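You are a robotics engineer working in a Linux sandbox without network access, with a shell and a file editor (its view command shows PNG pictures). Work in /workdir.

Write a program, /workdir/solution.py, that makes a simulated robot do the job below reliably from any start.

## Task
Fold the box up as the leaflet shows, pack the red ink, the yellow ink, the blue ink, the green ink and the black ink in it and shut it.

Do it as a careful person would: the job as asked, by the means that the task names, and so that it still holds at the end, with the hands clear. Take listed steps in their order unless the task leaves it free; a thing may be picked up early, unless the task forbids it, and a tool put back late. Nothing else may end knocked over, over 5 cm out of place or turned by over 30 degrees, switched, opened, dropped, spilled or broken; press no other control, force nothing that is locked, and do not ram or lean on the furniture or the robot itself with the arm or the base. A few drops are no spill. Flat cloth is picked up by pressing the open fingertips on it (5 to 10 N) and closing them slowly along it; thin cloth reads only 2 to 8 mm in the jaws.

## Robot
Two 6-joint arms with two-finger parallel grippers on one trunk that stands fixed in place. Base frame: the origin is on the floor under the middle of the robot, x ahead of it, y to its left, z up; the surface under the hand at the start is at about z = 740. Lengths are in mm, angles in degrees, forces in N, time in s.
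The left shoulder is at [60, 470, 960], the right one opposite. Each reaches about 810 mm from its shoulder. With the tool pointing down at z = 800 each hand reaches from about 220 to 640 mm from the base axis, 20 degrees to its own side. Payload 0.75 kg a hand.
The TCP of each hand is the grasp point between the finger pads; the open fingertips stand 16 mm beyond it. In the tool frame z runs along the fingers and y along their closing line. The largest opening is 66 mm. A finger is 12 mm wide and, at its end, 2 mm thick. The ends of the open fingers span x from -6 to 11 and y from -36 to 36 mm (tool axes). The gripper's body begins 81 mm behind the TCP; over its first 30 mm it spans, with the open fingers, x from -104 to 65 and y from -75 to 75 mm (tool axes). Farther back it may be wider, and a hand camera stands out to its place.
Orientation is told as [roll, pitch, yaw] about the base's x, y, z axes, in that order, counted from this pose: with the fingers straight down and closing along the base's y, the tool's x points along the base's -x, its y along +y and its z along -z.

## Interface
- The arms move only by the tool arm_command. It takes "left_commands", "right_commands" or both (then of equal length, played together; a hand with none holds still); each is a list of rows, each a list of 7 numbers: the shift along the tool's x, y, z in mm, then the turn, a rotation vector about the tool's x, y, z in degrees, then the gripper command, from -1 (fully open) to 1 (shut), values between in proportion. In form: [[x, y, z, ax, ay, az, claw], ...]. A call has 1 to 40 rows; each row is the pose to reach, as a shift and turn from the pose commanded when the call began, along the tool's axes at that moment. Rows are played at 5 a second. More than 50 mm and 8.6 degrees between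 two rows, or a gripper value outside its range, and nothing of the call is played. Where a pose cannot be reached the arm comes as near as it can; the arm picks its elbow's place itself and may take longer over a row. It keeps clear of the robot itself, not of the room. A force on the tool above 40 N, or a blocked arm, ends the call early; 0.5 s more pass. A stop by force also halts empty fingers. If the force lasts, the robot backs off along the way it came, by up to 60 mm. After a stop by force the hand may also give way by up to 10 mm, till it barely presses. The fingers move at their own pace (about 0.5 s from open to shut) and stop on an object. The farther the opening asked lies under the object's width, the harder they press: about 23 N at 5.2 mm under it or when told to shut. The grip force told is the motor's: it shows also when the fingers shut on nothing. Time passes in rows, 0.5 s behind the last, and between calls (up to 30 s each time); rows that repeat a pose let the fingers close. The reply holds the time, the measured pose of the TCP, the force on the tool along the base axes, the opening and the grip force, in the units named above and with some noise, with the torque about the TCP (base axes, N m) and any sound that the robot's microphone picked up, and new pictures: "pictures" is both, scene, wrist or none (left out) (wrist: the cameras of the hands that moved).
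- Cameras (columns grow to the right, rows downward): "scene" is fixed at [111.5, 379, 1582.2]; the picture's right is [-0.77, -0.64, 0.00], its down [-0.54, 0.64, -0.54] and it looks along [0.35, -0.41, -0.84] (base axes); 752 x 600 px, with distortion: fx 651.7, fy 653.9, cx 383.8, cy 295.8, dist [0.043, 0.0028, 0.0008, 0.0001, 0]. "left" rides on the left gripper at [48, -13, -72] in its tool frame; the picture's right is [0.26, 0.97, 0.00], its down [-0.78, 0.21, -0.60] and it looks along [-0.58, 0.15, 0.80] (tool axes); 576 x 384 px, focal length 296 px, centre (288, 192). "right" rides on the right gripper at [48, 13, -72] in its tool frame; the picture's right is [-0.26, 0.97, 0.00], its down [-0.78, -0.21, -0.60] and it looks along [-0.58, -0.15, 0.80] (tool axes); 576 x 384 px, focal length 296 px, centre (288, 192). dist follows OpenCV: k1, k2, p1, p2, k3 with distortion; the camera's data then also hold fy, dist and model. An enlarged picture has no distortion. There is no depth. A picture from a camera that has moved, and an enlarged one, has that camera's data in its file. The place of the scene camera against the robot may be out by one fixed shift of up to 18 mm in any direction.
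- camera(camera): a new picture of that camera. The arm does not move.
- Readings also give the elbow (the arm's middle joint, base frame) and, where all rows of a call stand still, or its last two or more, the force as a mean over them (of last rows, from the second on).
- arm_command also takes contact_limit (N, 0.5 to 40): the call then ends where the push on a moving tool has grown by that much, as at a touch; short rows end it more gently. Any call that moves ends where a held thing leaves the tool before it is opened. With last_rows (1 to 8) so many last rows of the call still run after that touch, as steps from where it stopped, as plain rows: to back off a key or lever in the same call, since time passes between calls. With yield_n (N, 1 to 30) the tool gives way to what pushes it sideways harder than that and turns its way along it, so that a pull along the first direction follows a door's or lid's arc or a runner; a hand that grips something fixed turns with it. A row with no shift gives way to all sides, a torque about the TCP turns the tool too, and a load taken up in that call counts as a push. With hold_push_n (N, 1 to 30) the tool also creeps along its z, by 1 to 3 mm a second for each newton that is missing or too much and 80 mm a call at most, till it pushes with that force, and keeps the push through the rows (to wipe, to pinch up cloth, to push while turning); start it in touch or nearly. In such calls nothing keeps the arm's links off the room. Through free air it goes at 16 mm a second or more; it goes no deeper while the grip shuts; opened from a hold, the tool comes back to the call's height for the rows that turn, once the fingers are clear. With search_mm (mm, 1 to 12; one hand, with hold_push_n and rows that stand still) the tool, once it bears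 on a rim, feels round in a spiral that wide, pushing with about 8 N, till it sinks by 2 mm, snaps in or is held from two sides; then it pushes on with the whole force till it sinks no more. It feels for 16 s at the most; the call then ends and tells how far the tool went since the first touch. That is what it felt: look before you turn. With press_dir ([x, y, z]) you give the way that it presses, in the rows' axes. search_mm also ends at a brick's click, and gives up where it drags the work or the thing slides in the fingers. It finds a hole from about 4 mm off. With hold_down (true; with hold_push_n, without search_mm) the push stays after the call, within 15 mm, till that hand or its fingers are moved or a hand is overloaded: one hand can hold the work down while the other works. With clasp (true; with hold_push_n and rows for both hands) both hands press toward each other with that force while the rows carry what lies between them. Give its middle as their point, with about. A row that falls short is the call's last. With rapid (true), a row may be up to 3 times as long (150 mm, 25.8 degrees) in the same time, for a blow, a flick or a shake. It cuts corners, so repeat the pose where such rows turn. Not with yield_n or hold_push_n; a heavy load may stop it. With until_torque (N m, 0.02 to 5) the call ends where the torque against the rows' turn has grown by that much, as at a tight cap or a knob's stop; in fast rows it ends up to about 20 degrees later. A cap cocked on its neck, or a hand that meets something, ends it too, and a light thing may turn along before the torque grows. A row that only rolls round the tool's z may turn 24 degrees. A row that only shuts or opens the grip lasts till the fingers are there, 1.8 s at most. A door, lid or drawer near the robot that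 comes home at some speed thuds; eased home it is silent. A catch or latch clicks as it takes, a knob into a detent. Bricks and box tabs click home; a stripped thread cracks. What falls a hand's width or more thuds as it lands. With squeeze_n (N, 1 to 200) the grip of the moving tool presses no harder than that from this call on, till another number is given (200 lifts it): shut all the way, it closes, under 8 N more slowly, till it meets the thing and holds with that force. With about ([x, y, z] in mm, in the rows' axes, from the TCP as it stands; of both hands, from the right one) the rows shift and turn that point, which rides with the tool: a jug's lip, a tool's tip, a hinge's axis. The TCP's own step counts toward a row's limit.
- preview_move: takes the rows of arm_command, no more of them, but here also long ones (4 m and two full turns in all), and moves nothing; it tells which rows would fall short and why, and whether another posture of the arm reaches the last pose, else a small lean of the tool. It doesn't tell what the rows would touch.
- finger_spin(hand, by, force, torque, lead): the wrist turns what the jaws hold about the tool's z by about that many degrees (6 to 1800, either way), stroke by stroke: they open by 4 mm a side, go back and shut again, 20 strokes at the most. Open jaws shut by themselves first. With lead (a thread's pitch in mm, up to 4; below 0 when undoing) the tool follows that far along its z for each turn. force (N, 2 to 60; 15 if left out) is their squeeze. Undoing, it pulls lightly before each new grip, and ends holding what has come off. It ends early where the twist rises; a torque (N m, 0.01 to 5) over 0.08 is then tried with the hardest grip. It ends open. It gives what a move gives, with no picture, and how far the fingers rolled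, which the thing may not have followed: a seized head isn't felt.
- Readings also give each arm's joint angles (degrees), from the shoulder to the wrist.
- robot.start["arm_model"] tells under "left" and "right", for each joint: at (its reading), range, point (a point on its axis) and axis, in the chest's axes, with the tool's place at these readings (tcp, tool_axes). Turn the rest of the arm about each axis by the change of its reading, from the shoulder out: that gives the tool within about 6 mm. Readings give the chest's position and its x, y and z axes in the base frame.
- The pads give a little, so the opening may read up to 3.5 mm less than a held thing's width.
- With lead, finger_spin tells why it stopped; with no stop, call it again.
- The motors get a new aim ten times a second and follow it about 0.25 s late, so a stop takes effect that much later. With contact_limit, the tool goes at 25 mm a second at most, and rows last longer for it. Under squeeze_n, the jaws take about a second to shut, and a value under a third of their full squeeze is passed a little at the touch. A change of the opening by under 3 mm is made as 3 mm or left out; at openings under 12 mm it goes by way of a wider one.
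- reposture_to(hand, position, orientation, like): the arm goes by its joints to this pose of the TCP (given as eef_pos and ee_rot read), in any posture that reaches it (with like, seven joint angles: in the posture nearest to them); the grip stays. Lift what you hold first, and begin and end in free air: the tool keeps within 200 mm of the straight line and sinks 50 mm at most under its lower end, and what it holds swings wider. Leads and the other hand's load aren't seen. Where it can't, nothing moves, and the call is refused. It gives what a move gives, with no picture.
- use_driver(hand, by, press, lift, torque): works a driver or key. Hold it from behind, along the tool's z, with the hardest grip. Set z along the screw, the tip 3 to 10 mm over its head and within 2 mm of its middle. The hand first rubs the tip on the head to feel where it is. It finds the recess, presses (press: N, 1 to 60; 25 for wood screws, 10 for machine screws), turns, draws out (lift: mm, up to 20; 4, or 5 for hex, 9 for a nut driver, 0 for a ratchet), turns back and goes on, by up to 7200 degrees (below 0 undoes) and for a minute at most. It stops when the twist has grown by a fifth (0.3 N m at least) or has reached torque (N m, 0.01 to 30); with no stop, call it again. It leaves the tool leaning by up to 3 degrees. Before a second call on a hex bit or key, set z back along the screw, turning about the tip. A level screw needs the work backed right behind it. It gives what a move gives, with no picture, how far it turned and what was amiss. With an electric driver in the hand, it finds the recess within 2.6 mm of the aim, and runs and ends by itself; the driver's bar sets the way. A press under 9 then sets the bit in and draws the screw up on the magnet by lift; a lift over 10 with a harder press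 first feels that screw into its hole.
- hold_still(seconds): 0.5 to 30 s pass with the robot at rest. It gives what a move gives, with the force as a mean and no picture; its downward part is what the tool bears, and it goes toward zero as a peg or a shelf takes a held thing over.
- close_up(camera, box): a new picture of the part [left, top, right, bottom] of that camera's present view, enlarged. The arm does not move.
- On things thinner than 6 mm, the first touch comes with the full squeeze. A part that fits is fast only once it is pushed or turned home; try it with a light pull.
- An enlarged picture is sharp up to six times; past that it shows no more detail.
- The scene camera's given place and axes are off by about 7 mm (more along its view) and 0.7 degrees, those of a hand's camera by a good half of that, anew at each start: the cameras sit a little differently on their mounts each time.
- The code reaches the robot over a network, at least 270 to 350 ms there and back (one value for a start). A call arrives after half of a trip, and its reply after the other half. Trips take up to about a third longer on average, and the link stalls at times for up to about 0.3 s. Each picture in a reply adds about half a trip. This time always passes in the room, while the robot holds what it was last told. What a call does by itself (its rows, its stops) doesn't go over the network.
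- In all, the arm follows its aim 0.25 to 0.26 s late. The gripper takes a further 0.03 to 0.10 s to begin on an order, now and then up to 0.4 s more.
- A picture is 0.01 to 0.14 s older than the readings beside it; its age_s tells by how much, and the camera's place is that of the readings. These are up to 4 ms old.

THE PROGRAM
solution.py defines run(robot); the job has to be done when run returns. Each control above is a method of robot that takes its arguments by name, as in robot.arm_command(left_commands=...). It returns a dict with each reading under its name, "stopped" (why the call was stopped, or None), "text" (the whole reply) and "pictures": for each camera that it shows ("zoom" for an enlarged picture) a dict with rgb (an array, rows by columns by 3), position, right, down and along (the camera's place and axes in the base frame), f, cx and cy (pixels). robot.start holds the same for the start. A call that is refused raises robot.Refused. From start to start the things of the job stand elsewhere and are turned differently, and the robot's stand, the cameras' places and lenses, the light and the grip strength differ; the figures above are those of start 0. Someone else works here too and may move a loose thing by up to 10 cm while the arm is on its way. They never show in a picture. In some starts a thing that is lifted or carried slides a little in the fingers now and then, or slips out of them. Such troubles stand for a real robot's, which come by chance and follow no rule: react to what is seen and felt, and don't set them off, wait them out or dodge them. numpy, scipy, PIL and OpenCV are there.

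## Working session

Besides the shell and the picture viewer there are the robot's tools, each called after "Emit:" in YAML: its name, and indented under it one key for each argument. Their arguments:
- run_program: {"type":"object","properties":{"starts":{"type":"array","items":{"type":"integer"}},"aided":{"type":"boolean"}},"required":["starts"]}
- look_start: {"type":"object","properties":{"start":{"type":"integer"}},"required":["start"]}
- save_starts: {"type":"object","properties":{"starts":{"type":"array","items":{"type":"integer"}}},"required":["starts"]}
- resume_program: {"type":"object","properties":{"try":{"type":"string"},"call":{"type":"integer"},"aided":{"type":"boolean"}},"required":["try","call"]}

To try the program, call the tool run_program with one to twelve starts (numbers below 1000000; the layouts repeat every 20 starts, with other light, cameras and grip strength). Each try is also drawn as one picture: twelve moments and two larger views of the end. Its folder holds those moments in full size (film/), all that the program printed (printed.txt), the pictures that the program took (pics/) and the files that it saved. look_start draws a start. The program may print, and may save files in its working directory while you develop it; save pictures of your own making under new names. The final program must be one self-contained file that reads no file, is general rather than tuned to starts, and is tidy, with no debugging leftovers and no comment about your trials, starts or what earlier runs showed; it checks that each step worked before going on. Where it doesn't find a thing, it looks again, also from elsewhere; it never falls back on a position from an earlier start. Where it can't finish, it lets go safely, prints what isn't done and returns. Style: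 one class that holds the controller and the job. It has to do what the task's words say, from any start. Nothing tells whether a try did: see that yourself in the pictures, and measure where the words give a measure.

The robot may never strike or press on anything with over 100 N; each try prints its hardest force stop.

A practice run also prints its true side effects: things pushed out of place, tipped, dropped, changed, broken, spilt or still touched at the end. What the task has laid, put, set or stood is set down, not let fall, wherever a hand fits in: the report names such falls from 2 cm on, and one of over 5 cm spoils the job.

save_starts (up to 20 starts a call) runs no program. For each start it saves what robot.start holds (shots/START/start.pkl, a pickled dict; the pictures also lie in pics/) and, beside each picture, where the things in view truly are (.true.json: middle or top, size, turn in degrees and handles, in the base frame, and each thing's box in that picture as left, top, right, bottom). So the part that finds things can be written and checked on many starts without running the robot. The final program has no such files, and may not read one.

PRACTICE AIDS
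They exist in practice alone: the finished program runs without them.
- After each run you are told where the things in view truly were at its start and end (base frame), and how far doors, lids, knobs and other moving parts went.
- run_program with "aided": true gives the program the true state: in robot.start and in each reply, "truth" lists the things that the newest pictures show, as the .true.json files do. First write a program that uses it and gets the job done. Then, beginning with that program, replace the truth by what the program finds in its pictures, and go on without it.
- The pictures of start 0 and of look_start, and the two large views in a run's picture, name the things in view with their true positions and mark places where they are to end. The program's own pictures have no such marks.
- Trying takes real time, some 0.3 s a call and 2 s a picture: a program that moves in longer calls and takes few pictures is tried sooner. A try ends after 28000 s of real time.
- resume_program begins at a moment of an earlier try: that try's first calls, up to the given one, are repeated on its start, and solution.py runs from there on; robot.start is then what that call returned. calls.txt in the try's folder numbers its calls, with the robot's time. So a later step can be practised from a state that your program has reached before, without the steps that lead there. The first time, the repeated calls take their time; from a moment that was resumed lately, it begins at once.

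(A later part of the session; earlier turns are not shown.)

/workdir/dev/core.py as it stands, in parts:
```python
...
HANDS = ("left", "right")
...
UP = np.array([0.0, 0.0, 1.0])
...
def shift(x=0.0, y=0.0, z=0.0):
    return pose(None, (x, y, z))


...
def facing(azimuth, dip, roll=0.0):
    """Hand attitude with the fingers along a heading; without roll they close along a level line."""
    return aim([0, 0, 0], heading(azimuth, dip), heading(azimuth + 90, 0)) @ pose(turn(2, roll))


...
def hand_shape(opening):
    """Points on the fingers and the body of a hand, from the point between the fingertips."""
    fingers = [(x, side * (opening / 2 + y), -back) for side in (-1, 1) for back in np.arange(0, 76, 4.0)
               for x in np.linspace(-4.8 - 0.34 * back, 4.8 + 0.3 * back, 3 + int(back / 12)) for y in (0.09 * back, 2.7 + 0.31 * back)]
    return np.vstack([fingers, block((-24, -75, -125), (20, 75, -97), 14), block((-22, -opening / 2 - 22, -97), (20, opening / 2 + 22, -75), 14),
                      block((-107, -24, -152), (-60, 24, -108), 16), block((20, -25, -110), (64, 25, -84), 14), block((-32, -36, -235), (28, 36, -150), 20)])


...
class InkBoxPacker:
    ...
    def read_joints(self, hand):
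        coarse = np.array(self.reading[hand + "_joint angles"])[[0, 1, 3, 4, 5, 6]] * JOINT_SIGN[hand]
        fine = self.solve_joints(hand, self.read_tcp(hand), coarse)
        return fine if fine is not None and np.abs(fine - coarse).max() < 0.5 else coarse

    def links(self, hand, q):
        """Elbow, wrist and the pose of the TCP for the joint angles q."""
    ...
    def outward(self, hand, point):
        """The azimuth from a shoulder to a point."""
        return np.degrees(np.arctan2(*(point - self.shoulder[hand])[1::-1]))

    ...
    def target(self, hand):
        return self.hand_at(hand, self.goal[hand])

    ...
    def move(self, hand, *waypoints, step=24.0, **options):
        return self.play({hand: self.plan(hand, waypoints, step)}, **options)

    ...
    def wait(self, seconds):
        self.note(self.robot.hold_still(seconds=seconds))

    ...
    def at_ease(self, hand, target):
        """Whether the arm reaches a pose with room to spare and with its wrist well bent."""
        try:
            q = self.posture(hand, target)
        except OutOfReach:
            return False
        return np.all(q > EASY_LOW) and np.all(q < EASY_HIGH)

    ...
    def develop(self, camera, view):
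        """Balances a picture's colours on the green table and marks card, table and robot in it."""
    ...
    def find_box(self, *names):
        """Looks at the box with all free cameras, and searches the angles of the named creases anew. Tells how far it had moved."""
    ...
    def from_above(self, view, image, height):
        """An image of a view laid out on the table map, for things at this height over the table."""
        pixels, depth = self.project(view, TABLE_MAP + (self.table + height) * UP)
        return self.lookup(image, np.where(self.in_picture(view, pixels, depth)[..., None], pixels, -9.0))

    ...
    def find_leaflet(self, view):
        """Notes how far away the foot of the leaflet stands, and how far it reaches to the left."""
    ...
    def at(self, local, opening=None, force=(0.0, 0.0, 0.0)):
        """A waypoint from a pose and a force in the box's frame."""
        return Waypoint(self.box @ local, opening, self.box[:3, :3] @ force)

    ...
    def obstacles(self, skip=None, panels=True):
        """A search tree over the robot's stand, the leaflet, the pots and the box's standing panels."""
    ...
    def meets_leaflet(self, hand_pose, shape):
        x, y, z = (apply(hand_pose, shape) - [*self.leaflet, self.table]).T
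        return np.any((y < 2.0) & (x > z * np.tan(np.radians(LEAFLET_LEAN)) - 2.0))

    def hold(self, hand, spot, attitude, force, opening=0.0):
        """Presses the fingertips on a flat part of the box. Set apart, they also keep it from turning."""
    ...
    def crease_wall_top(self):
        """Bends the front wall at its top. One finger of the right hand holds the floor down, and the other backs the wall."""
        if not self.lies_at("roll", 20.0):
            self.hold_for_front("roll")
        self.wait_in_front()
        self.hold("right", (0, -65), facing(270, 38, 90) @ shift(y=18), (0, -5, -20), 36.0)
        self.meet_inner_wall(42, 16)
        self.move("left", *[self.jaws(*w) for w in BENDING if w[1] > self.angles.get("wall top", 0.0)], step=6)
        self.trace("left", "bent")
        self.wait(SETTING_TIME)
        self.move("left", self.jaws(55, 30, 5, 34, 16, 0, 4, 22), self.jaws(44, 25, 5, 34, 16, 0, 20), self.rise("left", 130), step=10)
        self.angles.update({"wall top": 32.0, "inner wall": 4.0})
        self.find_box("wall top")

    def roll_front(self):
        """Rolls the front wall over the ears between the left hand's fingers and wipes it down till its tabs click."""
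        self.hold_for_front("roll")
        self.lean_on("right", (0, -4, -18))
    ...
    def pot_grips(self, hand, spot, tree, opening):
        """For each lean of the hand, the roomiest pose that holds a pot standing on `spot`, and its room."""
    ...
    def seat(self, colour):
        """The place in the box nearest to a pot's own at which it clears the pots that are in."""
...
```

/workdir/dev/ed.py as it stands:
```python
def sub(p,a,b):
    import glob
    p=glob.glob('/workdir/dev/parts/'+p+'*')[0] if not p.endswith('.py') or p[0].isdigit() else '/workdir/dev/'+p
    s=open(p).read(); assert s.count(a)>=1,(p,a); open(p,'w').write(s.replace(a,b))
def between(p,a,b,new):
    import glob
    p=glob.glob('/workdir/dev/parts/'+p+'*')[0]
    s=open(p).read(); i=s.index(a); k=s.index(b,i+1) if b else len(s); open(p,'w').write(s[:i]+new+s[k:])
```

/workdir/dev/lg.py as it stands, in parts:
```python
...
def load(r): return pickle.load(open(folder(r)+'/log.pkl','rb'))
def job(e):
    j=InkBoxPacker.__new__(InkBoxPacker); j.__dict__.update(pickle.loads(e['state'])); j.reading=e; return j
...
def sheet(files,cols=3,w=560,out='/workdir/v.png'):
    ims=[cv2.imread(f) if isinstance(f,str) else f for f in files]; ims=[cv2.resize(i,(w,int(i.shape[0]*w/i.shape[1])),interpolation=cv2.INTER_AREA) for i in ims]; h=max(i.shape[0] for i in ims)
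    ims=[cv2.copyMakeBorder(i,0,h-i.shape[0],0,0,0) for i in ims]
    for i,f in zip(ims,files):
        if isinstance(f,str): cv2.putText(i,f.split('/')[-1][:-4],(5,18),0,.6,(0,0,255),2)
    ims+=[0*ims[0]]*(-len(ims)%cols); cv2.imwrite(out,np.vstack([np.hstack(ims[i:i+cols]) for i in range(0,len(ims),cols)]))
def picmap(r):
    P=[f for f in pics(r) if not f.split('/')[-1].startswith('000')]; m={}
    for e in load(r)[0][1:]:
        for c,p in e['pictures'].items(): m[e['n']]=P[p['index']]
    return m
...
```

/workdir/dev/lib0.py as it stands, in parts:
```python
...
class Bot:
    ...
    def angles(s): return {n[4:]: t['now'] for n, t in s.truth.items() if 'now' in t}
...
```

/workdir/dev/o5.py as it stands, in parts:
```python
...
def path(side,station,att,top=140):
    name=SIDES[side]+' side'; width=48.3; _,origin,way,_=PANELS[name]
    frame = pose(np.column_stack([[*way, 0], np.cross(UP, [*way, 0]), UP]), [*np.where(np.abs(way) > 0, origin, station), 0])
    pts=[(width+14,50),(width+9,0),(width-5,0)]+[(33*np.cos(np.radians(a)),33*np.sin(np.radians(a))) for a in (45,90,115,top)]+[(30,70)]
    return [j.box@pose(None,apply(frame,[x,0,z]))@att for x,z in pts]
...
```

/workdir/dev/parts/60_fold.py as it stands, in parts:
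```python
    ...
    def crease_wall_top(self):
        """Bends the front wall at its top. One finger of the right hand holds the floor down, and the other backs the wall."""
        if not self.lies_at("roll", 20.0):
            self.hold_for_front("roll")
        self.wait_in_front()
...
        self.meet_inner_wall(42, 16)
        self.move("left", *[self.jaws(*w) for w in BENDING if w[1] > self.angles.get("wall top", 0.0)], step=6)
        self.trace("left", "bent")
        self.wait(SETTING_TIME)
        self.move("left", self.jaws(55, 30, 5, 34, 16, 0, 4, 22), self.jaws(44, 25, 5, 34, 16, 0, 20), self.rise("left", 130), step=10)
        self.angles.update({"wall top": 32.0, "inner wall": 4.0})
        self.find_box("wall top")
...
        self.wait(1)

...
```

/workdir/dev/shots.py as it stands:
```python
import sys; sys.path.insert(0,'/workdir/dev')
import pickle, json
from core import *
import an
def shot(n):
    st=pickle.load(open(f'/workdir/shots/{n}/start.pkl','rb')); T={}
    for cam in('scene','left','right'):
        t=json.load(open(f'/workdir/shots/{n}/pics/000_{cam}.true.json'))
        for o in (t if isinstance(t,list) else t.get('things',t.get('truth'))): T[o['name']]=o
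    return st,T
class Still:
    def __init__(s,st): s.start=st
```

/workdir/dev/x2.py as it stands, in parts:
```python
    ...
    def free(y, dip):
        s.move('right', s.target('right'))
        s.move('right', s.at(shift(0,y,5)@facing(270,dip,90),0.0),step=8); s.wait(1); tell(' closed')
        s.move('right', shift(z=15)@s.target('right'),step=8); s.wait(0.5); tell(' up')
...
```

```bash
cd /workdir/dev; python - <<'E'
from ed import *
sub('60','self.hold("right", (0, -65), facing(270, 38, 90) @ shift(y=18), (0, -5, -20), 36.0)','self.hold("right", (0, -65), facing(270, 38, 90) @ shift(y=18), (0, -3, -6), 36.0)')
sub('60','''        self.angles.update({"wall top": 32.0, "inner wall": 4.0})
        self.find_box("wall top")
''','''        self.angles.update({"wall top": 32.0, "inner wall": 4.0})
        self.find_box("wall top")
        # A flat fingertip digs into the card and would lift the box; shut and steep, it comes free.
        self.move("right", self.target("right"), self.at(shift(0, -65, 5) @ facing(270, 72, 90), 0.0), step=8)
        self.wait(1)
''')
E
cat > t3.py <<'E'
from lg import *
L,_=load('56_74')
e=[e for e in L if e['n']==698][0]; j=job(e)
print(j.leaflet, j.inks, j.table, j.shoulder)
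for e in L:
    if e['n'] in (44,45,46,47,52) and 'state' in e: print(e['n'], job(e).leaflet)
spot=j.inks['green']
tree=j.obstacles('green')
for h in HANDS:
    print(h, {k:round(v[0],1) for k,v in j.pot_grips(h,spot,tree,56.0).items()}, {k:round(v[0],1) for k,v in j.pot_grips(h,j.seat('green'),tree,50.0).items()})
shape=hand_shape(56)
for lean in (0,10,20,30,40,50,60):
    print(lean, [('E' if j.at_ease('left',g) else '.')+('U' if j.at_ease('left',shift(z=65)@g) else '.')+('L' if j.meets_leaflet(g,shape) else '.') for sw in range(-90,91,20) for g in [shift(*spot + 7 * UP) @ facing(j.outward('left', spot) + sw, 90 - lean)]])
E
python t3.py
```

```text
(560.0, 160.0) {'red': array([ 322., -106.,  743.]), 'yellow': array([ 408., -106.,  743.]), 'blue': array([322., -51., 743.]), 'black': array([331.,  56., 740.]), 'green': array([593., 134., 740.])} 739.8552129773973 {'left': array([ 60., 470., 960.]), 'right': array([  60., -470.,  960.])}
44 (560.0, 160.0)
45 (560.0, 160.0)
46 (560.0, 160.0)
47 (560.0, 160.0)
52 (560.0, 160.0)
left {} {20: np.float64(-0.4), 30: np.float64(-1.0), 35: np.float64(-1.5), 40: np.float64(-2.1), 45: np.float64(-2.4), 50: np.float64(-2.6)}
right {} {0: 9.2, 10: np.float64(8.8), 20: 8.4, 30: np.float64(5.4), 35: np.float64(2.0), 40: np.float64(-0.8), 45: np.float64(-1.9), 50: np.float64(-2.2)}
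0 ['..L', '..L', '..L', '..L', '..L', '..L', '..L', '..L', '..L', '..L']
10 ['..L', '..L', '..L', '..L', '..L', '..L', '..L', '..L', '..L', '..L']
20 ['..L', '..L', 'EUL', 'EUL', 'EUL', 'EUL', 'EUL', 'EUL', '..L', '..L']
30 ['..L', '..L', 'EUL', 'EUL', 'EUL', 'EUL', 'EUL', 'EUL', '..L', '..L']
40 ['..L', '..L', 'EUL', 'EUL', '.UL', '.UL', 'EUL', 'EUL', '..L', '..L']
50 ['..L', '..L', 'EUL', 'EUL', '..L', '..L', 'EUL', 'EUL', '..L', '..L']
60 ['..L', '..L', 'EUL', '.UL', '..L', '..L', '.UL', 'EUL', '..L', '..L']
```

```bash
cd /workdir/dev; cat parts/20_cam.py; cat > t4.py <<'E'
from lg import *
import os
for d in sorted(glob.glob('/workdir/runs/0[4-5]*_start*')):
    r=os.path.basename(d).replace('_start','_')
    try: L,_=load(r)
    except Exception as ex: continue
    if L[0]['n']!=0: continue
    es=[e for e in L if 'state' in e]
    if not es: continue
    j=job(es[-1])
    print(r, int(r.split('_')[1])%20, getattr(j,'leaflet',None), end=' | ')
print()
m=picmap('56_74'); print({n:os.path.basename(f) for n,f in m.items() if 40<n<53})
E
python t4.py
```

```text
    # ---------------------------------------------------------------- cameras

    @staticmethod
    def camera_pose(picture):
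        u, _, v = np.linalg.svd(np.column_stack([picture["right"], picture["down"], picture["along"]]))
        return pose(u @ v, picture["position"])

    @staticmethod
    def project(view, points, camera=None):
        """Pixels and depths of points in a view."""
        p = apply(inverse(view["pose"] if camera is None else camera), points)
        depth = np.maximum(p[..., 2], 1.0)
        x, y = p[..., 0] / depth, p[..., 1] / depth
        if "dist" in view:
            k1, k2, p1, p2, k3 = view["dist"]
            r = np.minimum(x * x + y * y, 1.0)
            scale = 1 + r * (k1 + r * (k2 + r * k3))
            x, y = x * scale + 2 * p1 * x * y + p2 * (r + 2 * x * x), y * scale + p1 * (r + 2 * y * y) + 2 * p2 * x * y
        return np.stack([view["cx"] + view["f"] * x, view["cy"] + view.get("fy", view["f"]) * y], -1), p[..., 2]

    @staticmethod
    def sample(image, pixels, order=1):
        return map_coordinates(image, [pixels[..., 1] - 0.5, pixels[..., 0] - 0.5], order=order, mode="nearest")

    @staticmethod
    def lookup(image, pixels):
        """All channels of an image at pixels, given as an array of rows of points."""
        if not pixels.size:
            return np.zeros(pixels.shape[:-1] + image.shape[2:], np.float32)
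        return cv2.remap(image, np.clip(pixels - 0.5, -9, 9000).astype(np.float32), None, cv2.INTER_LINEAR, borderValue=(0, 0, 1, 0))

    def develop(self, camera, view):
        """Balances a picture's colours on the green table and marks card, table and robot in it."""
        level = np.log(gaussian_filter(view["rgb"].astype(np.float32), (0.8, 0.8, 0)) + 6.0)
        tint = level - level[..., 1:2]
        green = (tint[..., 0] < -0.06) & (tint[..., 0] > -0.35) & (np.abs(tint[..., 2] + 0.12) < 0.2) & (level[..., 1] > 4.5)
        if green.mean() > self.balance[camera][0]:
            self.balance[camera] = green.mean(), (np.median(tint[green], 0) - TABLE_TINT).astype(np.float32)
        view["level"] = level = level - self.balance[camera][1]
        red, blue, light = level[..., 0] - level[..., 1], level[..., 2] - level[..., 1], level.mean(2)
        robot = (light < 4.45) & (blue > -0.22) & (red > -0.08) | (light < 3.55)
        robot = cv2.morphologyEx(robot.astype(np.uint8), cv2.MORPH_OPEN, np.ones((7, 7)))
        if camera in HANDS:
            for side in (-1, 1):
                corners = [(x, side * (view["opening"] / 2 + y), -back) for back in (0, 72)
                           for x in (-4.8 - 0.35 * back, 4.8 + 0.3 * back) for y in (0.09 * back, 2.7 + 0.31 * back)]
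                pixels = self.project(view, corners, inverse(self.tool[camera]) @ self.mount[camera])[0]
                cv2.fillConvexPoly(robot, cv2.convexHull(pixels.astype(np.int32)), 1)
        robot = cv2.dilate(robot, np.ones((5, 5)))
        card = ramp(red, -0.08, 0.1) * ramp(blue, -0.05, -0.11) * (1 - robot)
        table = ramp(red, -0.06, -0.1) * (light > 3.9) * (1 - robot)
        view["clues"] = np.dstack([card, light, robot, table]).astype(np.float32)
        return view

    def hand_view(self, hand):
        """A picture from a hand at rest, with the camera's calibrated pose."""
        reply = self.robot.camera(camera=hand)
        if hand + "_eef_pos" in reply:
            self.note(reply)
        q = self.read_joints(hand)
        return self.develop(hand, dict(reply["pictures"][hand], hand=hand, joints=q, opening=self.reading[hand + "_opening"],
                                       pose=self.links(hand, q + self.offset[hand])[2] @ self.mount[hand]))

    def scene_view(self, points=None):
        """The scene camera's picture, enlarged to the given points if there are any."""
        if points is None:
            return self.develop("scene", dict(self.robot.camera(camera="scene")["pictures"]["scene"], pose=self.scene_pose))
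        pixels, _ = self.project(self.scene, points, self.scene_pose)
        low = np.clip(pixels.min(0), 0, [700, 550]).astype(int)
        high = np.clip(pixels.max(0), low + 50, [752, 600]).astype(int)
        reply = self.robot.close_up(camera="scene", box=[*map(int, low), *map(int, high)])
        return self.develop("scene", dict(reply["pictures"]["zoom"], pose=self.scene_pose))

    def in_picture(self, view, pixels, depth):
        rows, columns = view["rgb"].shape[:2]
        return (depth > 20) & np.all((pixels > 3) & (pixels < [columns - 3, rows - 3]), -1)
047_0 0 [622.  94.] | 047_11 11 [592.  48.] | 047_13 13 [544. -90.] | 047_17 17 [ 636. -106.] | 047_19 19 [590.  56.] | 047_5 5 [642.  -2.] | 052_1 1 [608.  52.] | 052_10 10 [636. 102.] | 052_14 14 [616.  -4.] | 052_15 15 [560. -92.] | 052_16 16 [646.  50.] | 052_2 2 [612.  20.] | 052_3 3 [600.   8.] | 052_4 4 [590.  46.] | 052_6 6 [586.  90.] | 052_7 7 [636.  10.] | 052_8 8 [648.  52.] | 052_9 9 [636.   4.] | 053_21 1 [608.  40.] | 053_23 3 [596.   2.] | 053_24 4 [586.  52.] | 053_25 5 [644. 412.] | 053_27 7 [636.   6.] | 053_29 9 [638.   8.] | 053_30 10 [638. 102.] | 053_33 13 [554. -86.] | 053_35 15 [562. -92.] | 053_36 16 [644.  46.] | 053_37 17 [640. -78.] | 053_39 19 [590.  60.] | 055_41 1 [ 608. -218.] | 055_43 3 [596.  10.] | 055_45 5 [640.  -6.] | 055_47 7 [636.   6.] | 055_49 9 [638.   2.] | 055_52 12 [588.  62.] | 055_54 14 [618.  -4.] | 055_57 17 [ 636. -104.] | 056_60 0 [620. 100.] | 056_62 2 [602.  14.] | 056_63 3 [602.   6.] | 056_66 6 [584.  94.] | 056_67 7 [636.   2.] | 056_68 8 [648.  54.] | 056_71 11 [590.  56.] | 056_72 12 [594.  58.] | 056_74 14 (560.0, 160.0) | 056_75 15 [562. -96.] | 056_77 17 [636. -96.] | 056_78 18 [636.  -6.] | 
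{42: '053_right.png', 45: '058_zoom.png', 46: '059_scene.png', 47: '060_scene.png', 50: '064_left.png', 51: '065_scene.png'}
```

```bash
cd /workdir/dev; cat > t5.py <<'E'
from lg import *
import os
def scene_of(r):
    L,_=load(r); m=picmap(r)
    es=[e for e in L if e['call']=='camera' and 'scene' in e['pictures'] and 'state' in e and e['n']>30]
    e=es[0]; j=job(es[1]); p=dict(e['pictures']['scene']); p['rgb']=cv2.imread(m[e['n']])[...,::-1].copy(); p['pose']=j.scene_pose
    return j, j.develop('scene',p)
if __name__=='__main__':
    ims=[]
    for r in ('56_74','55_54','53_25','55_41'):
        j,v=scene_of(r); ims.append(v['rgb'][...,::-1].copy())
        top=j.from_above(v,v['rgb'].astype(np.float32),0.0)[...,::-1].astype(np.uint8); ims.append(np.ascontiguousarray(top[::-1,::-1]))
    sheet(ims,4,480)
E
python t5.py
```

```text
(no output)
```

View /workdir/v.png

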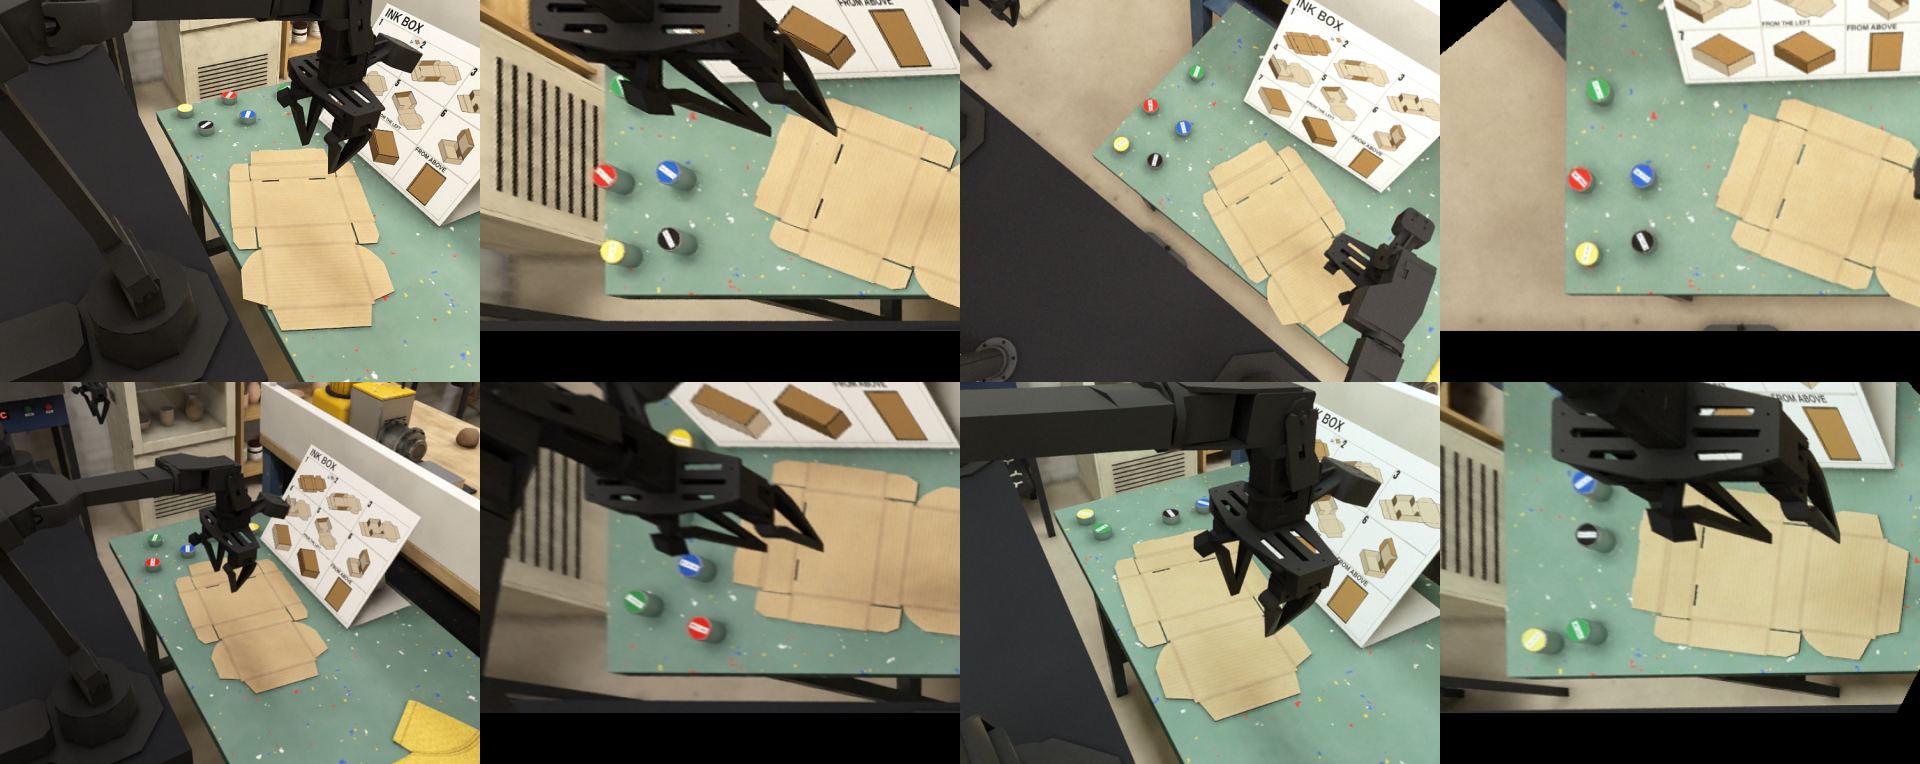

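```bash
cd /workdir/dev; cat parts/30_calib.py parts/40_track.py
```

```text
    # ---------------------------------------------------------------- calibration on the flat blank

    def match_outline(self, view, camera, box, reach):
        """Finds the blank's edges within `reach` pixels of where they are expected."""
        points, normals = edge_points([OUTLINE] + SLOTS, 5.0)
        pixels, depth = self.project(view, apply(box, points), camera)
        along = self.project(view, apply(box, points + np.cross(UP, normals)), camera)[0] - pixels
        out = along[:, ::-1] * [-1, 1] / np.maximum(np.linalg.norm(along, axis=1, keepdims=True), 1e-6)
        steps = np.arange(-reach, reach + 0.1, 0.25)
        probes = pixels[:, None] + out[:, None] * steps[:, None]
        image = np.exp(view["level"][..., 0]) if reach < 6 else 300.0 * (view["level"][..., 0] - view["level"][..., 1])
        drop = self.sample(image, probes - 0.7 * out[:, None]) - self.sample(image, probes + 0.7 * out[:, None])
        drop[self.lookup(view["clues"], probes)[..., 2] > 0] = 0
        best = drop.argmax(1)
        seen = self.in_picture(view, pixels, depth) & (self.lookup(view["clues"], pixels[None])[0, :, 2] == 0)
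        found = seen & (drop.max(1) > 8) & (best > 0) & (best < len(steps) - 1)
        return points[found], (pixels + out * steps[best][:, None])[found], out[found], seen.sum()

    def edge_errors(self, view, camera, box, match):
        points, pixels, out, _ = match
        return ((self.project(view, apply(box, points), camera)[0] - pixels) * out).sum(1)

    def fit_camera(self, view, box, search):
        """The camera pose at which the flat blank looks as in the view, and the share of its edges that agree."""
        points, normals = edge_points([OUTLINE], 8.0, 20.0)
        probes = apply(box, [points - 7 * normals, points + 7 * normals])
        cardness = gaussian_filter(view["clues"][..., 0] - view["clues"][..., 3], 3.0)

        def contrast(trial):
            pixels, depth = self.project(view, probes, trial)
            inner, outer = self.lookup(cardness, pixels)
            return (inner - outer)[self.in_picture(view, pixels, depth).all(0)].sum()

        grid = np.linspace(-search, search, 15)
        camera = max((view["pose"] @ small_pose([0, 0, 0, a, b, c]) for a in grid for b in grid for c in grid[1::3]), key=contrast)
        for reach in (16, 12, 8, 8, 5, 3, 2):
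            match = self.match_outline(view, camera, box, reach)
            fit = least_squares(lambda x: np.r_[self.edge_errors(view, camera @ small_pose(x), box, match), x / [10, 10, 10, 3, 3, 3]],
                                np.zeros(6), loss="cauchy", f_scale=max(0.5, reach / 5))
            camera = camera @ small_pose(fit.x)
        good = np.abs(fit.fun[:-6]) < 1.0
        return camera, tuple(part[good] for part in match[:3]) + (match[3],), good.sum() / max(match[3], 60)

    def fit_fingers(self, views, camera):
        """The camera's pose in the fingertips' frame, from the open fingers' silhouette."""
        image = np.max([v["rgb"] for v in views], axis=(0, 3)).astype(np.float32)
        image = cv2.resize(image, None, fx=4, fy=4, interpolation=cv2.INTER_CUBIC)
        finger = (image < 0.6 * np.median(image)).astype(np.uint8)
        distance = (cv2.distanceTransform(1 - finger, cv2.DIST_L2, 0) - cv2.distanceTransform(finger, cv2.DIST_L2, 0)) / 4
        points = []
        for side in (-1, 1):
            for back in np.linspace(1, 20, 10):
                points += [(4.78 + 0.246 * back, side * (35.68 + 0.296 * back), -back),
                           (-4.78 - 0.353 * back, side * (33 + 0.095 * back), -back)]
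            points += [(x, side * 33, 0) for x in np.linspace(-3.8, 3.8, 10)]
        x = np.zeros(3)
        for scale in (10, 3, 0.5):
            x = least_squares(lambda v: self.sample(distance, 4 * self.project(views[0], points, shift(*v) @ camera)[0]),
                              x, loss="soft_l1", f_scale=scale).x
        return shift(*x) @ camera

    def solve_calibration(self, views, blank, mounts, on_tips):
        """Sets the joint offsets, the camera mounts and the blank's pose that explain all views; gives the error in pixels."""
        def unpack(x):
            arms = {h: (x[12 * i:12 * i + 6], mounts[h] @ small_pose(x[12 * i + 6:12 * i + 12])) for i, h in enumerate(HANDS)}
            return arms, blank @ small_pose([*x[24:27], 0, 0, x[27]])

        def errors(x):
            arms, box = unpack(x)
            parts = [x / spread]
            for view in views:
                offset, mount = arms[view["hand"]]
                parts.append(0.15 * self.edge_errors(view, self.links(view["hand"], view["joints"] + offset)[2] @ mount, box, view["match"]))
            return np.concatenate(parts)

        spread = np.r_[np.tile([1, 1.5, 1.5, 3, 3, 4, 1, 1, 1, 0.5, 0.5, 0.5], 2), 25, 25, 1, 4]
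        fit = least_squares(errors, np.zeros(len(spread)), method="lm")
        arms, self.box = unpack(fit.x)
        for hand, (offset, mount) in arms.items():
            self.offset[hand], self.mount[hand], self.tool[hand] = offset, mount, mount @ inverse(on_tips[hand])
        return np.sqrt(np.mean(fit.fun[len(spread):] ** 2)) / 0.15

    def find_blank(self):
        """Searches the table for the flat blank with the scene camera, and failing that with each hand's camera."""
        middle = pose(turn(2, 180), [400, -160, self.table])
        for hand in (None, "right", "left"):
            if hand:
                azimuth = -np.sign(self.shoulder[hand][1]) * 65.0
                self.travel(hand, shift(*middle[:3, 3] - 300 * heading(azimuth, 70)) @ facing(azimuth, 50), FULL_OPEN)
                self.wait(0.5)
            view = self.hand_view(hand) if hand else self.scene_view()
            self.box = self.fit_box([view], self.search_pose([view], middle, {}, 198, 57, 9), {}, {})[0]
            if hand:
                self.park(hand)
            if self.fit_camera(view, self.box, 3)[2] > 0.6:
                return
        raise GiveUp("the flat box cannot be found")

    def view_blank(self, hand, swivel, dip, roll, distance):
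        """A picture of the blank from one side, with its edges matched if they can be."""
        side = -np.sign(self.shoulder[hand][1])
        centre = apply(self.box, [0, 30 * side - 10, 0])
        outward, tree, shape = self.outward(hand, centre), self.obstacles(), hand_shape(FULL_OPEN)
        for back, ease in sorted(product(range(0, 160, 15), (1.0, 0.75, 0.5, 0.25)), key=lambda option: option[0] - 150 * option[1]):
            target = facing(outward + side * swivel * ease, dip + 15 * (1 - ease), side * roll * ease)
            target[:3, 3] = centre - distance * unit(target[:3, :3] @ [-0.35, 0, 1]) - back * heading(outward, 0)
            target = self.raised(hand, target, 85)
            if self.at_ease(hand, target) and clearance(tree, target, shape, 40) > 35:
                self.swing(hand, target)
                break
        self.wait(0.5)
        view = self.hand_view(hand)
        _, view["match"], view["share"] = self.fit_camera(view, self.box, 6 if self.offset[hand].any() else 12)
        return view

    def calibrate(self):
        """Learns where the fingertips and all three cameras truly are, from pictures of the flat blank."""
        mounts = dict(self.mount)
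        on_tips = {h: inverse(self.tool[h]) @ mounts[h] for h in HANDS}
        for _ in range(3):
            self.find_blank()
            blank, views = self.box, []
            before = inverse(self.fit_camera(self.scene_view(), blank, 3)[0]) @ blank
            for hand in HANDS:
                self.offset[hand], pictures = np.zeros(6), []
                for lookout in BLANK_LOOKOUTS:
                    pictures.append(self.view_blank(hand, *lookout))
                    if pictures[-1]["share"] > 0.5:
                        views.append(pictures[-1])
                        self.solve_calibration(views, blank, mounts, on_tips)
                self.park(hand)
                on_tips[hand] = self.fit_fingers(pictures, on_tips[hand])
                mounts[hand] = NOMINAL_TOOL @ on_tips[hand]
            if min(sum(view["hand"] == h for view in views) for h in HANDS) < 4:
                continue
            error = self.solve_calibration(views, blank, mounts, on_tips)
            camera, _, share = self.fit_camera(self.scene_view(apply(self.box, np.c_[1.3 * OUTLINE, 0 * OUTLINE[:, 0]])), self.box, 3)
            moved = inverse(before) @ inverse(camera) @ self.box
            self.log("calibration", error, share, [round(v["share"], 2) for v in views], moved[:3, 3], rotation_vector(moved), self.offset, self.box[:3, 3])
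            if error < 3.0 and share > 0.6 and np.linalg.norm(moved[:2, 3]) < 4.0 and abs(yaw_of(moved)) < 1.5:
                self.scene_pose, self.table = camera, self.box[2, 3]
                return
        raise GiveUp("the cameras do not agree on where the box lies")

    # ---------------------------------------------------------------- finding the box in any state of folding

    def visible_edges(self, view, box, angles):
        """The box's edge points that a camera sees: place, way out across the edge, panel, and whether card lies behind."""
        poses = box @ np.array(list(panel_poses(angles).values()))
        use = np.array([True] + [abs(angles.get(name, 0.0)) > 30 for name in CREASES])[EDGE_CREASES]
        panel, eye = EDGE_PANELS[use], view["pose"][:3, 3]
        points = np.einsum("nij,nj->ni", poses[panel, :3, :3], EDGE_POINTS[use]) + poses[panel, :3, 3]
        normals, faces = np.einsum("nij,nj->ni", poses[panel, :3, :3], EDGE_NORMALS[use]), poses[panel, :3, 2]
        distance = np.linalg.norm(points - eye, axis=1, keepdims=True)
        out = np.cross(np.cross(faces, normals), (points - eye) / distance)
        slant = np.linalg.norm(out, axis=1, keepdims=True)
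        out *= np.where((out * normals).sum(1, keepdims=True) < 0, -1, 1) / np.maximum(slant, 1e-6)
        points += faces * np.sign((out * faces).sum(1, keepdims=True)) * CARD / 2
        origins = np.einsum("pji,pj->pi", poses[:, :3, :3], eye - poses[:, :3, 3])[:, None]
        rays = ((points + out - eye) / distance) @ poses[:, :3, :3]
        lengths = (CARD / 2 - origins[..., 2]) / np.where(np.abs(rays[..., 2]) < 1e-6, 1e-6, rays[..., 2])
        cells = np.clip(origins[..., :2] + lengths[..., None] * rays[..., :2] + MAP_CENTRE + 0.5, 0, 2 * MAP_CENTRE - 1).astype(int)
        hit = (PANEL_MAP[cells[..., 1], cells[..., 0]] == np.arange(len(poses))[:, None]) & (lengths > 0)
        nearest = np.where(hit, lengths, np.inf).min(0)
        keep = (nearest > distance[:, 0] - 4.0) & (slant[:, 0] > 0.3) & self.in_picture(view, *self.project(view, points))
        return points[keep], out[keep], panel[keep], np.isfinite(nearest[keep])

    def edge_profiles(self, view, edges, reach):
        """How much the picture looks like each edge at offsets of up to `reach` mm across it; NaN where the robot hides it."""
        points, out, _, inner = edges
        pixels = self.project(view, points)[0]
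        steps = np.arange(-reach - 2.0, reach + 2.1, 0.5)
        probes = pixels[:, None] + (self.project(view, points + out)[0] - pixels)[:, None] * steps[:, None]
        card, light, hidden, table = np.moveaxis(self.lookup(view["clues"], probes), -1, 0)
        rim = (card[:, :-8] + card[:, 2:-6] - card[:, 6:-2] - card[:, 8:]) / 2
        fold = np.abs(light[:, 2:-6] - light[:, 6:-2]) / 0.3
        likeness = np.where(inner[:, None], np.maximum(rim, 0.8 * np.tanh(fold)), rim) - 0.5 * table[:, :-8]
        return steps[4:-4], np.where((hidden[:, :-8] + hidden[:, 8:] > 0.5) & (table[:, :-8] < 0.5), np.nan, likeness)

    def support(self, views, box, angles, slack=2.0):
        """For each edge point in sight, its panel and how well the pictures show it (-0.5 to 1)."""
        panels, values = [], []
        for view in views:
            edges = self.visible_edges(view, box, angles)
            likeness = self.edge_profiles(view, edges, slack)[1].max(1)
            panels.append(edges[2][~np.isnan(likeness)])
            values.append(likeness[~np.isnan(likeness)])
        return np.concatenate(panels), np.concatenate(values)

    def search_pose(self, views, box, angles, span, swivel, step):
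        """The place within `span` mm and `swivel` degrees at which the box's silhouette fits best."""
        shifts, turns = np.arange(-span, span + 0.1, step), np.arange(-swivel, swivel + 0.1, step / 3.0)
        grid = np.stack(np.meshgrid(shifts, shifts, 0.0), -1).reshape(-1, 3)
        scores = -0.01 * np.linalg.norm(grid, axis=1) - 0.03 * np.abs(turns)[:, None]
        for view in views:
            points, out, _, inner = self.visible_edges(view, box, angles)
            for way, sign in ((-0.8 * step, 1), (0.8 * step, -1)):
                probes = (points + way * out)[~inner][::max(2, int(step / 2))]
                for row, angle in enumerate(turns if len(probes) else ()):
                    clues = self.lookup(view["clues"], self.project(view, apply(hinge(box[:3, 3], 2, angle), probes) + grid[:, None])[0])
                    scores[row] += sign * (clues[..., 0] - clues[..., 3]).sum(1)
        row, column = np.unravel_index(scores.argmax(), scores.shape)
        return shift(*grid[column]) @ hinge(box[:3, 3], 2, turns[row]) @ box

    def search_angle(self, views, box, angles, name, low, high):
        """The angle of one crease at which the pictures show the box best."""
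        options = np.arange(low, high, 2.0 if name in ("back wall", "lid", "front wall") else 4.0)
        scores = [(self.support(views, box, {**angles, name: a}, 2.5)[1] - 0.3).sum() - 0.03 * abs(a - angles.get(name, 0.0)) for a in options]
        return options[np.argmax(scores)]

    def refine(self, views, box, angles, reaches):
        """Fits the box's place and its creases to the edges nearby; each camera may be a little off."""
        start, first = box, np.array([angles.get(name, 0.0) for name in CREASES])
        spread = np.r_[8.0, 8.0, 3.0, np.where((first == 0) | [name in self.set_creases for name in CREASES], 0.05, 6.0), np.repeat([view.get("doubt", 1.5) for view in views], 3)]
        x = np.zeros(len(spread))
        for reach in reaches:
            poses = panel_poses(angles)
            axes = np.array([(box @ poses[name])[:3, :3] @ np.cross([*PANELS[name][2], 0], UP) for name in CREASES])
            pivots = np.array([apply(box @ poses[name], [*PANELS[name][1], CARD / 2]) for name in CREASES])
            rows, errors, weights = [], [], []
            for number, view in enumerate(views):
                columns = slice(3 + len(CREASES) + 3 * number, 6 + len(CREASES) + 3 * number)
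                view = dict(view, pose=shift(*x[columns]) @ view["pose"])
                points, out, panel, inner = edges = self.visible_edges(view, box, angles)
                steps, likeness = self.edge_profiles(view, edges, reach)
                likeness = np.nan_to_num(likeness) * np.exp(-0.5 * (steps / reach) ** 2)
                peak = np.maximum(likeness - 0.8 * likeness.max(1, keepdims=True), 0) * (np.abs(steps - steps[likeness.argmax(1)][:, None]) < 2)
                row = np.zeros((len(points), len(x)))
                row[:, :2], row[:, columns] = out[:, :2], -out
                row[:, 2] = np.radians(np.cross(points - box[:3, 3], out)[:, 2])
                row[:, 3:3 + len(CREASES)] = np.radians((np.cross(points[:, None] - pivots, out[:, None]) * axes).sum(2)) * HANGS_ON[panel]
                rows.append(row)
                errors.append(peak @ steps / np.maximum(peak.sum(1), 1e-6))
                weights.append(np.clip(likeness.max(1) - 0.25, 0, 1) * np.where(inner, 0.15, 0.4))
            rows, errors, weights, change = np.vstack(rows), np.concatenate(errors), np.concatenate(weights), np.zeros(len(x))
            for _ in range(4):
                weighted = rows.T * (weights / (1 + ((errors - rows @ change) / (0.3 * reach + 0.3)) ** 2))
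                change = np.linalg.solve(weighted @ rows + np.diag(spread**-2.0), weighted @ errors - x / spread**2)
            x += change
            box = shift(x[0], x[1]) @ hinge(start[:3, 3], 2, x[2]) @ start
            angles = {name: a + d for name, a, d in zip(CREASES, first, x[3:]) if a != 0}
        return box, angles

    def fit_box(self, views, box, angles, creases):
        """The box's place and angles, searching the given creases over their ranges; and the share of edges that agree."""
        box = self.search_pose(views, box, angles, 12.0, 5.0, 3.0)
        for name, (low, high) in creases.items():
            angles = {**angles, name: self.search_angle(views, box, angles, name, low, high)}
        box, angles = self.refine(views, box, angles, (6, 5, 4, 3, 3, 2, 2))
        values = self.support(views, box, angles)[1]
        return box, angles, (values > 0.35).sum() / max(len(values), 100)

    def find_box(self, *names):
        """Looks at the box with all free cameras, and searches the angles of the named creases anew. Tells how far it had moved."""
        self.wait(0.5)
        corners = np.vstack([apply(panel, np.c_[PANELS[name][3], 0 * PANELS[name][3][:, 0]]) for name, panel in panel_poses(self.angles).items()])
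        views = [self.hand_view(h) for h in HANDS if self.holding[h] is None and np.linalg.norm(self.target(h)[:3, 3] - self.box[:3, 3]) < 400]
        views.append(self.scene_view(apply(self.box, block(corners.min(0) - 20, corners.max(0) + 30, 500))))
        creases = {name: RANGES.get(name, (0, 120)) for name in names}
        box, angles, share = self.fit_box(views, self.box, self.angles, creases)
        if share < 0.75:
            loose = {name: RANGES.get(name, (0, 120)) for name in CREASES if name in angles and name not in self.set_creases}
            options = [(box, angles, share), self.fit_box(views, box, angles, {**loose, **creases})]
            if options[1][2] < 0.75:
                start = self.search_pose(views + [self.scene_view()], self.box, self.angles, 126, 45, 9)
                options.append(self.fit_box(views, start, self.angles, creases))
            box, angles, share = max(options, key=lambda option: (self.support(views, *option[:2])[1] - 0.3).sum())
        self.log_box(box, angles, share, names)
        if share < 0.55:
            raise GiveUp("the box is not seen well enough")
        way, self.angles = inverse(self.box) @ box, angles
        self.place_box(box)
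        return np.linalg.norm(way[:2, 3]) + 2.5 * abs(yaw_of(way))

    def place_box(self, box):
        """Notes a new pose of the box, and of the pots in it."""
        self.inks.update({colour: apply(box @ inverse(self.box), self.inks[colour]) for colour in self.packed})
        self.box = box

    def check_box(self):
        """Looks at the box just before a hand goes to it."""
        if self.find_box() > 25.0:
            raise GiveUp("the box has moved")
```

```bash
cd /workdir/dev; cat > t6.py <<'E'
from lg import *
import os
def view_of(r,L,m,e):
    j=job(e); cam=list(e['pictures'])[0]; p=dict(e['pictures'][cam]); p['rgb']=cv2.imread(m[e['n']])[...,::-1].copy()
    if cam in HANDS:
        q=j.read_joints(cam); p.update(hand=cam,opening=e[cam+'_opening'],pose=j.links(cam,q+j.offset[cam])[2]@j.mount[cam]); return j,j.develop(cam,p)
    p['pose']=j.scene_pose; return j,j.develop('scene',p)
def survey(r):
    L,_=load(r); m=picmap(r)
    z=[e['n'] for e in L if e['call']=='close_up'][0]
    es=[e for e in L if e['call']=='camera' and e['n']>z and not e['tag']]
    return [view_of(r,L,m,e) for e in es]
RUNS=[os.path.basename(d).replace('_start','_') for d in sorted(glob.glob('/workdir/runs/05[2356]_start*'))]
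if __name__=='__main__':
    ims=[]
    for r in RUNS:
        out=[]
        for j,v in survey(r):
            j.leaflet=None; j.find_leaflet(v); out.append((v.get('hand','s')[0], None if j.leaflet is None else tuple(j.leaflet.astype(int).tolist())))
            if v.get('hand') and r in('056_74','053_25','055_41','056_77','056_60','056_75') and len(out)==3: ims.append(v['rgb'][...,::-1].copy())
        print(r,int(r.split('_')[1])%20,out)
    sheet(ims,3,500)
E
python t6.py
```

```text
Traceback (most recent call last):
  File "/workdir/dev/t6.py", line 18, in <module>
    for j,v in survey(r):
               ~~~~~~^^^
  File "/workdir/dev/t6.py", line 12, in survey
    return [view_of(r,L,m,e) for e in es]
            ~~~~~~~^^^^^^^^^
  File "/workdir/dev/t6.py", line 6, in view_of
    q=j.read_joints(cam); p.update(hand=cam,opening=e[cam+'_opening'],pose=j.links(cam,q+j.offset[cam])[2]@j.mount[cam]); return j,j.develop(cam,p)
  File "/workdir/dev/core.py", line 325, in read_joints
    coarse = np.array(self.reading[hand + "_joint angles"])[[0, 1, 3, 4, 5, 6]] * JOINT_SIGN[hand]
                      ~~~~~~~~~~~~^^^^^^^^^^^^^^^^^^^^^^^^
KeyError: 'left_joint angles'
```

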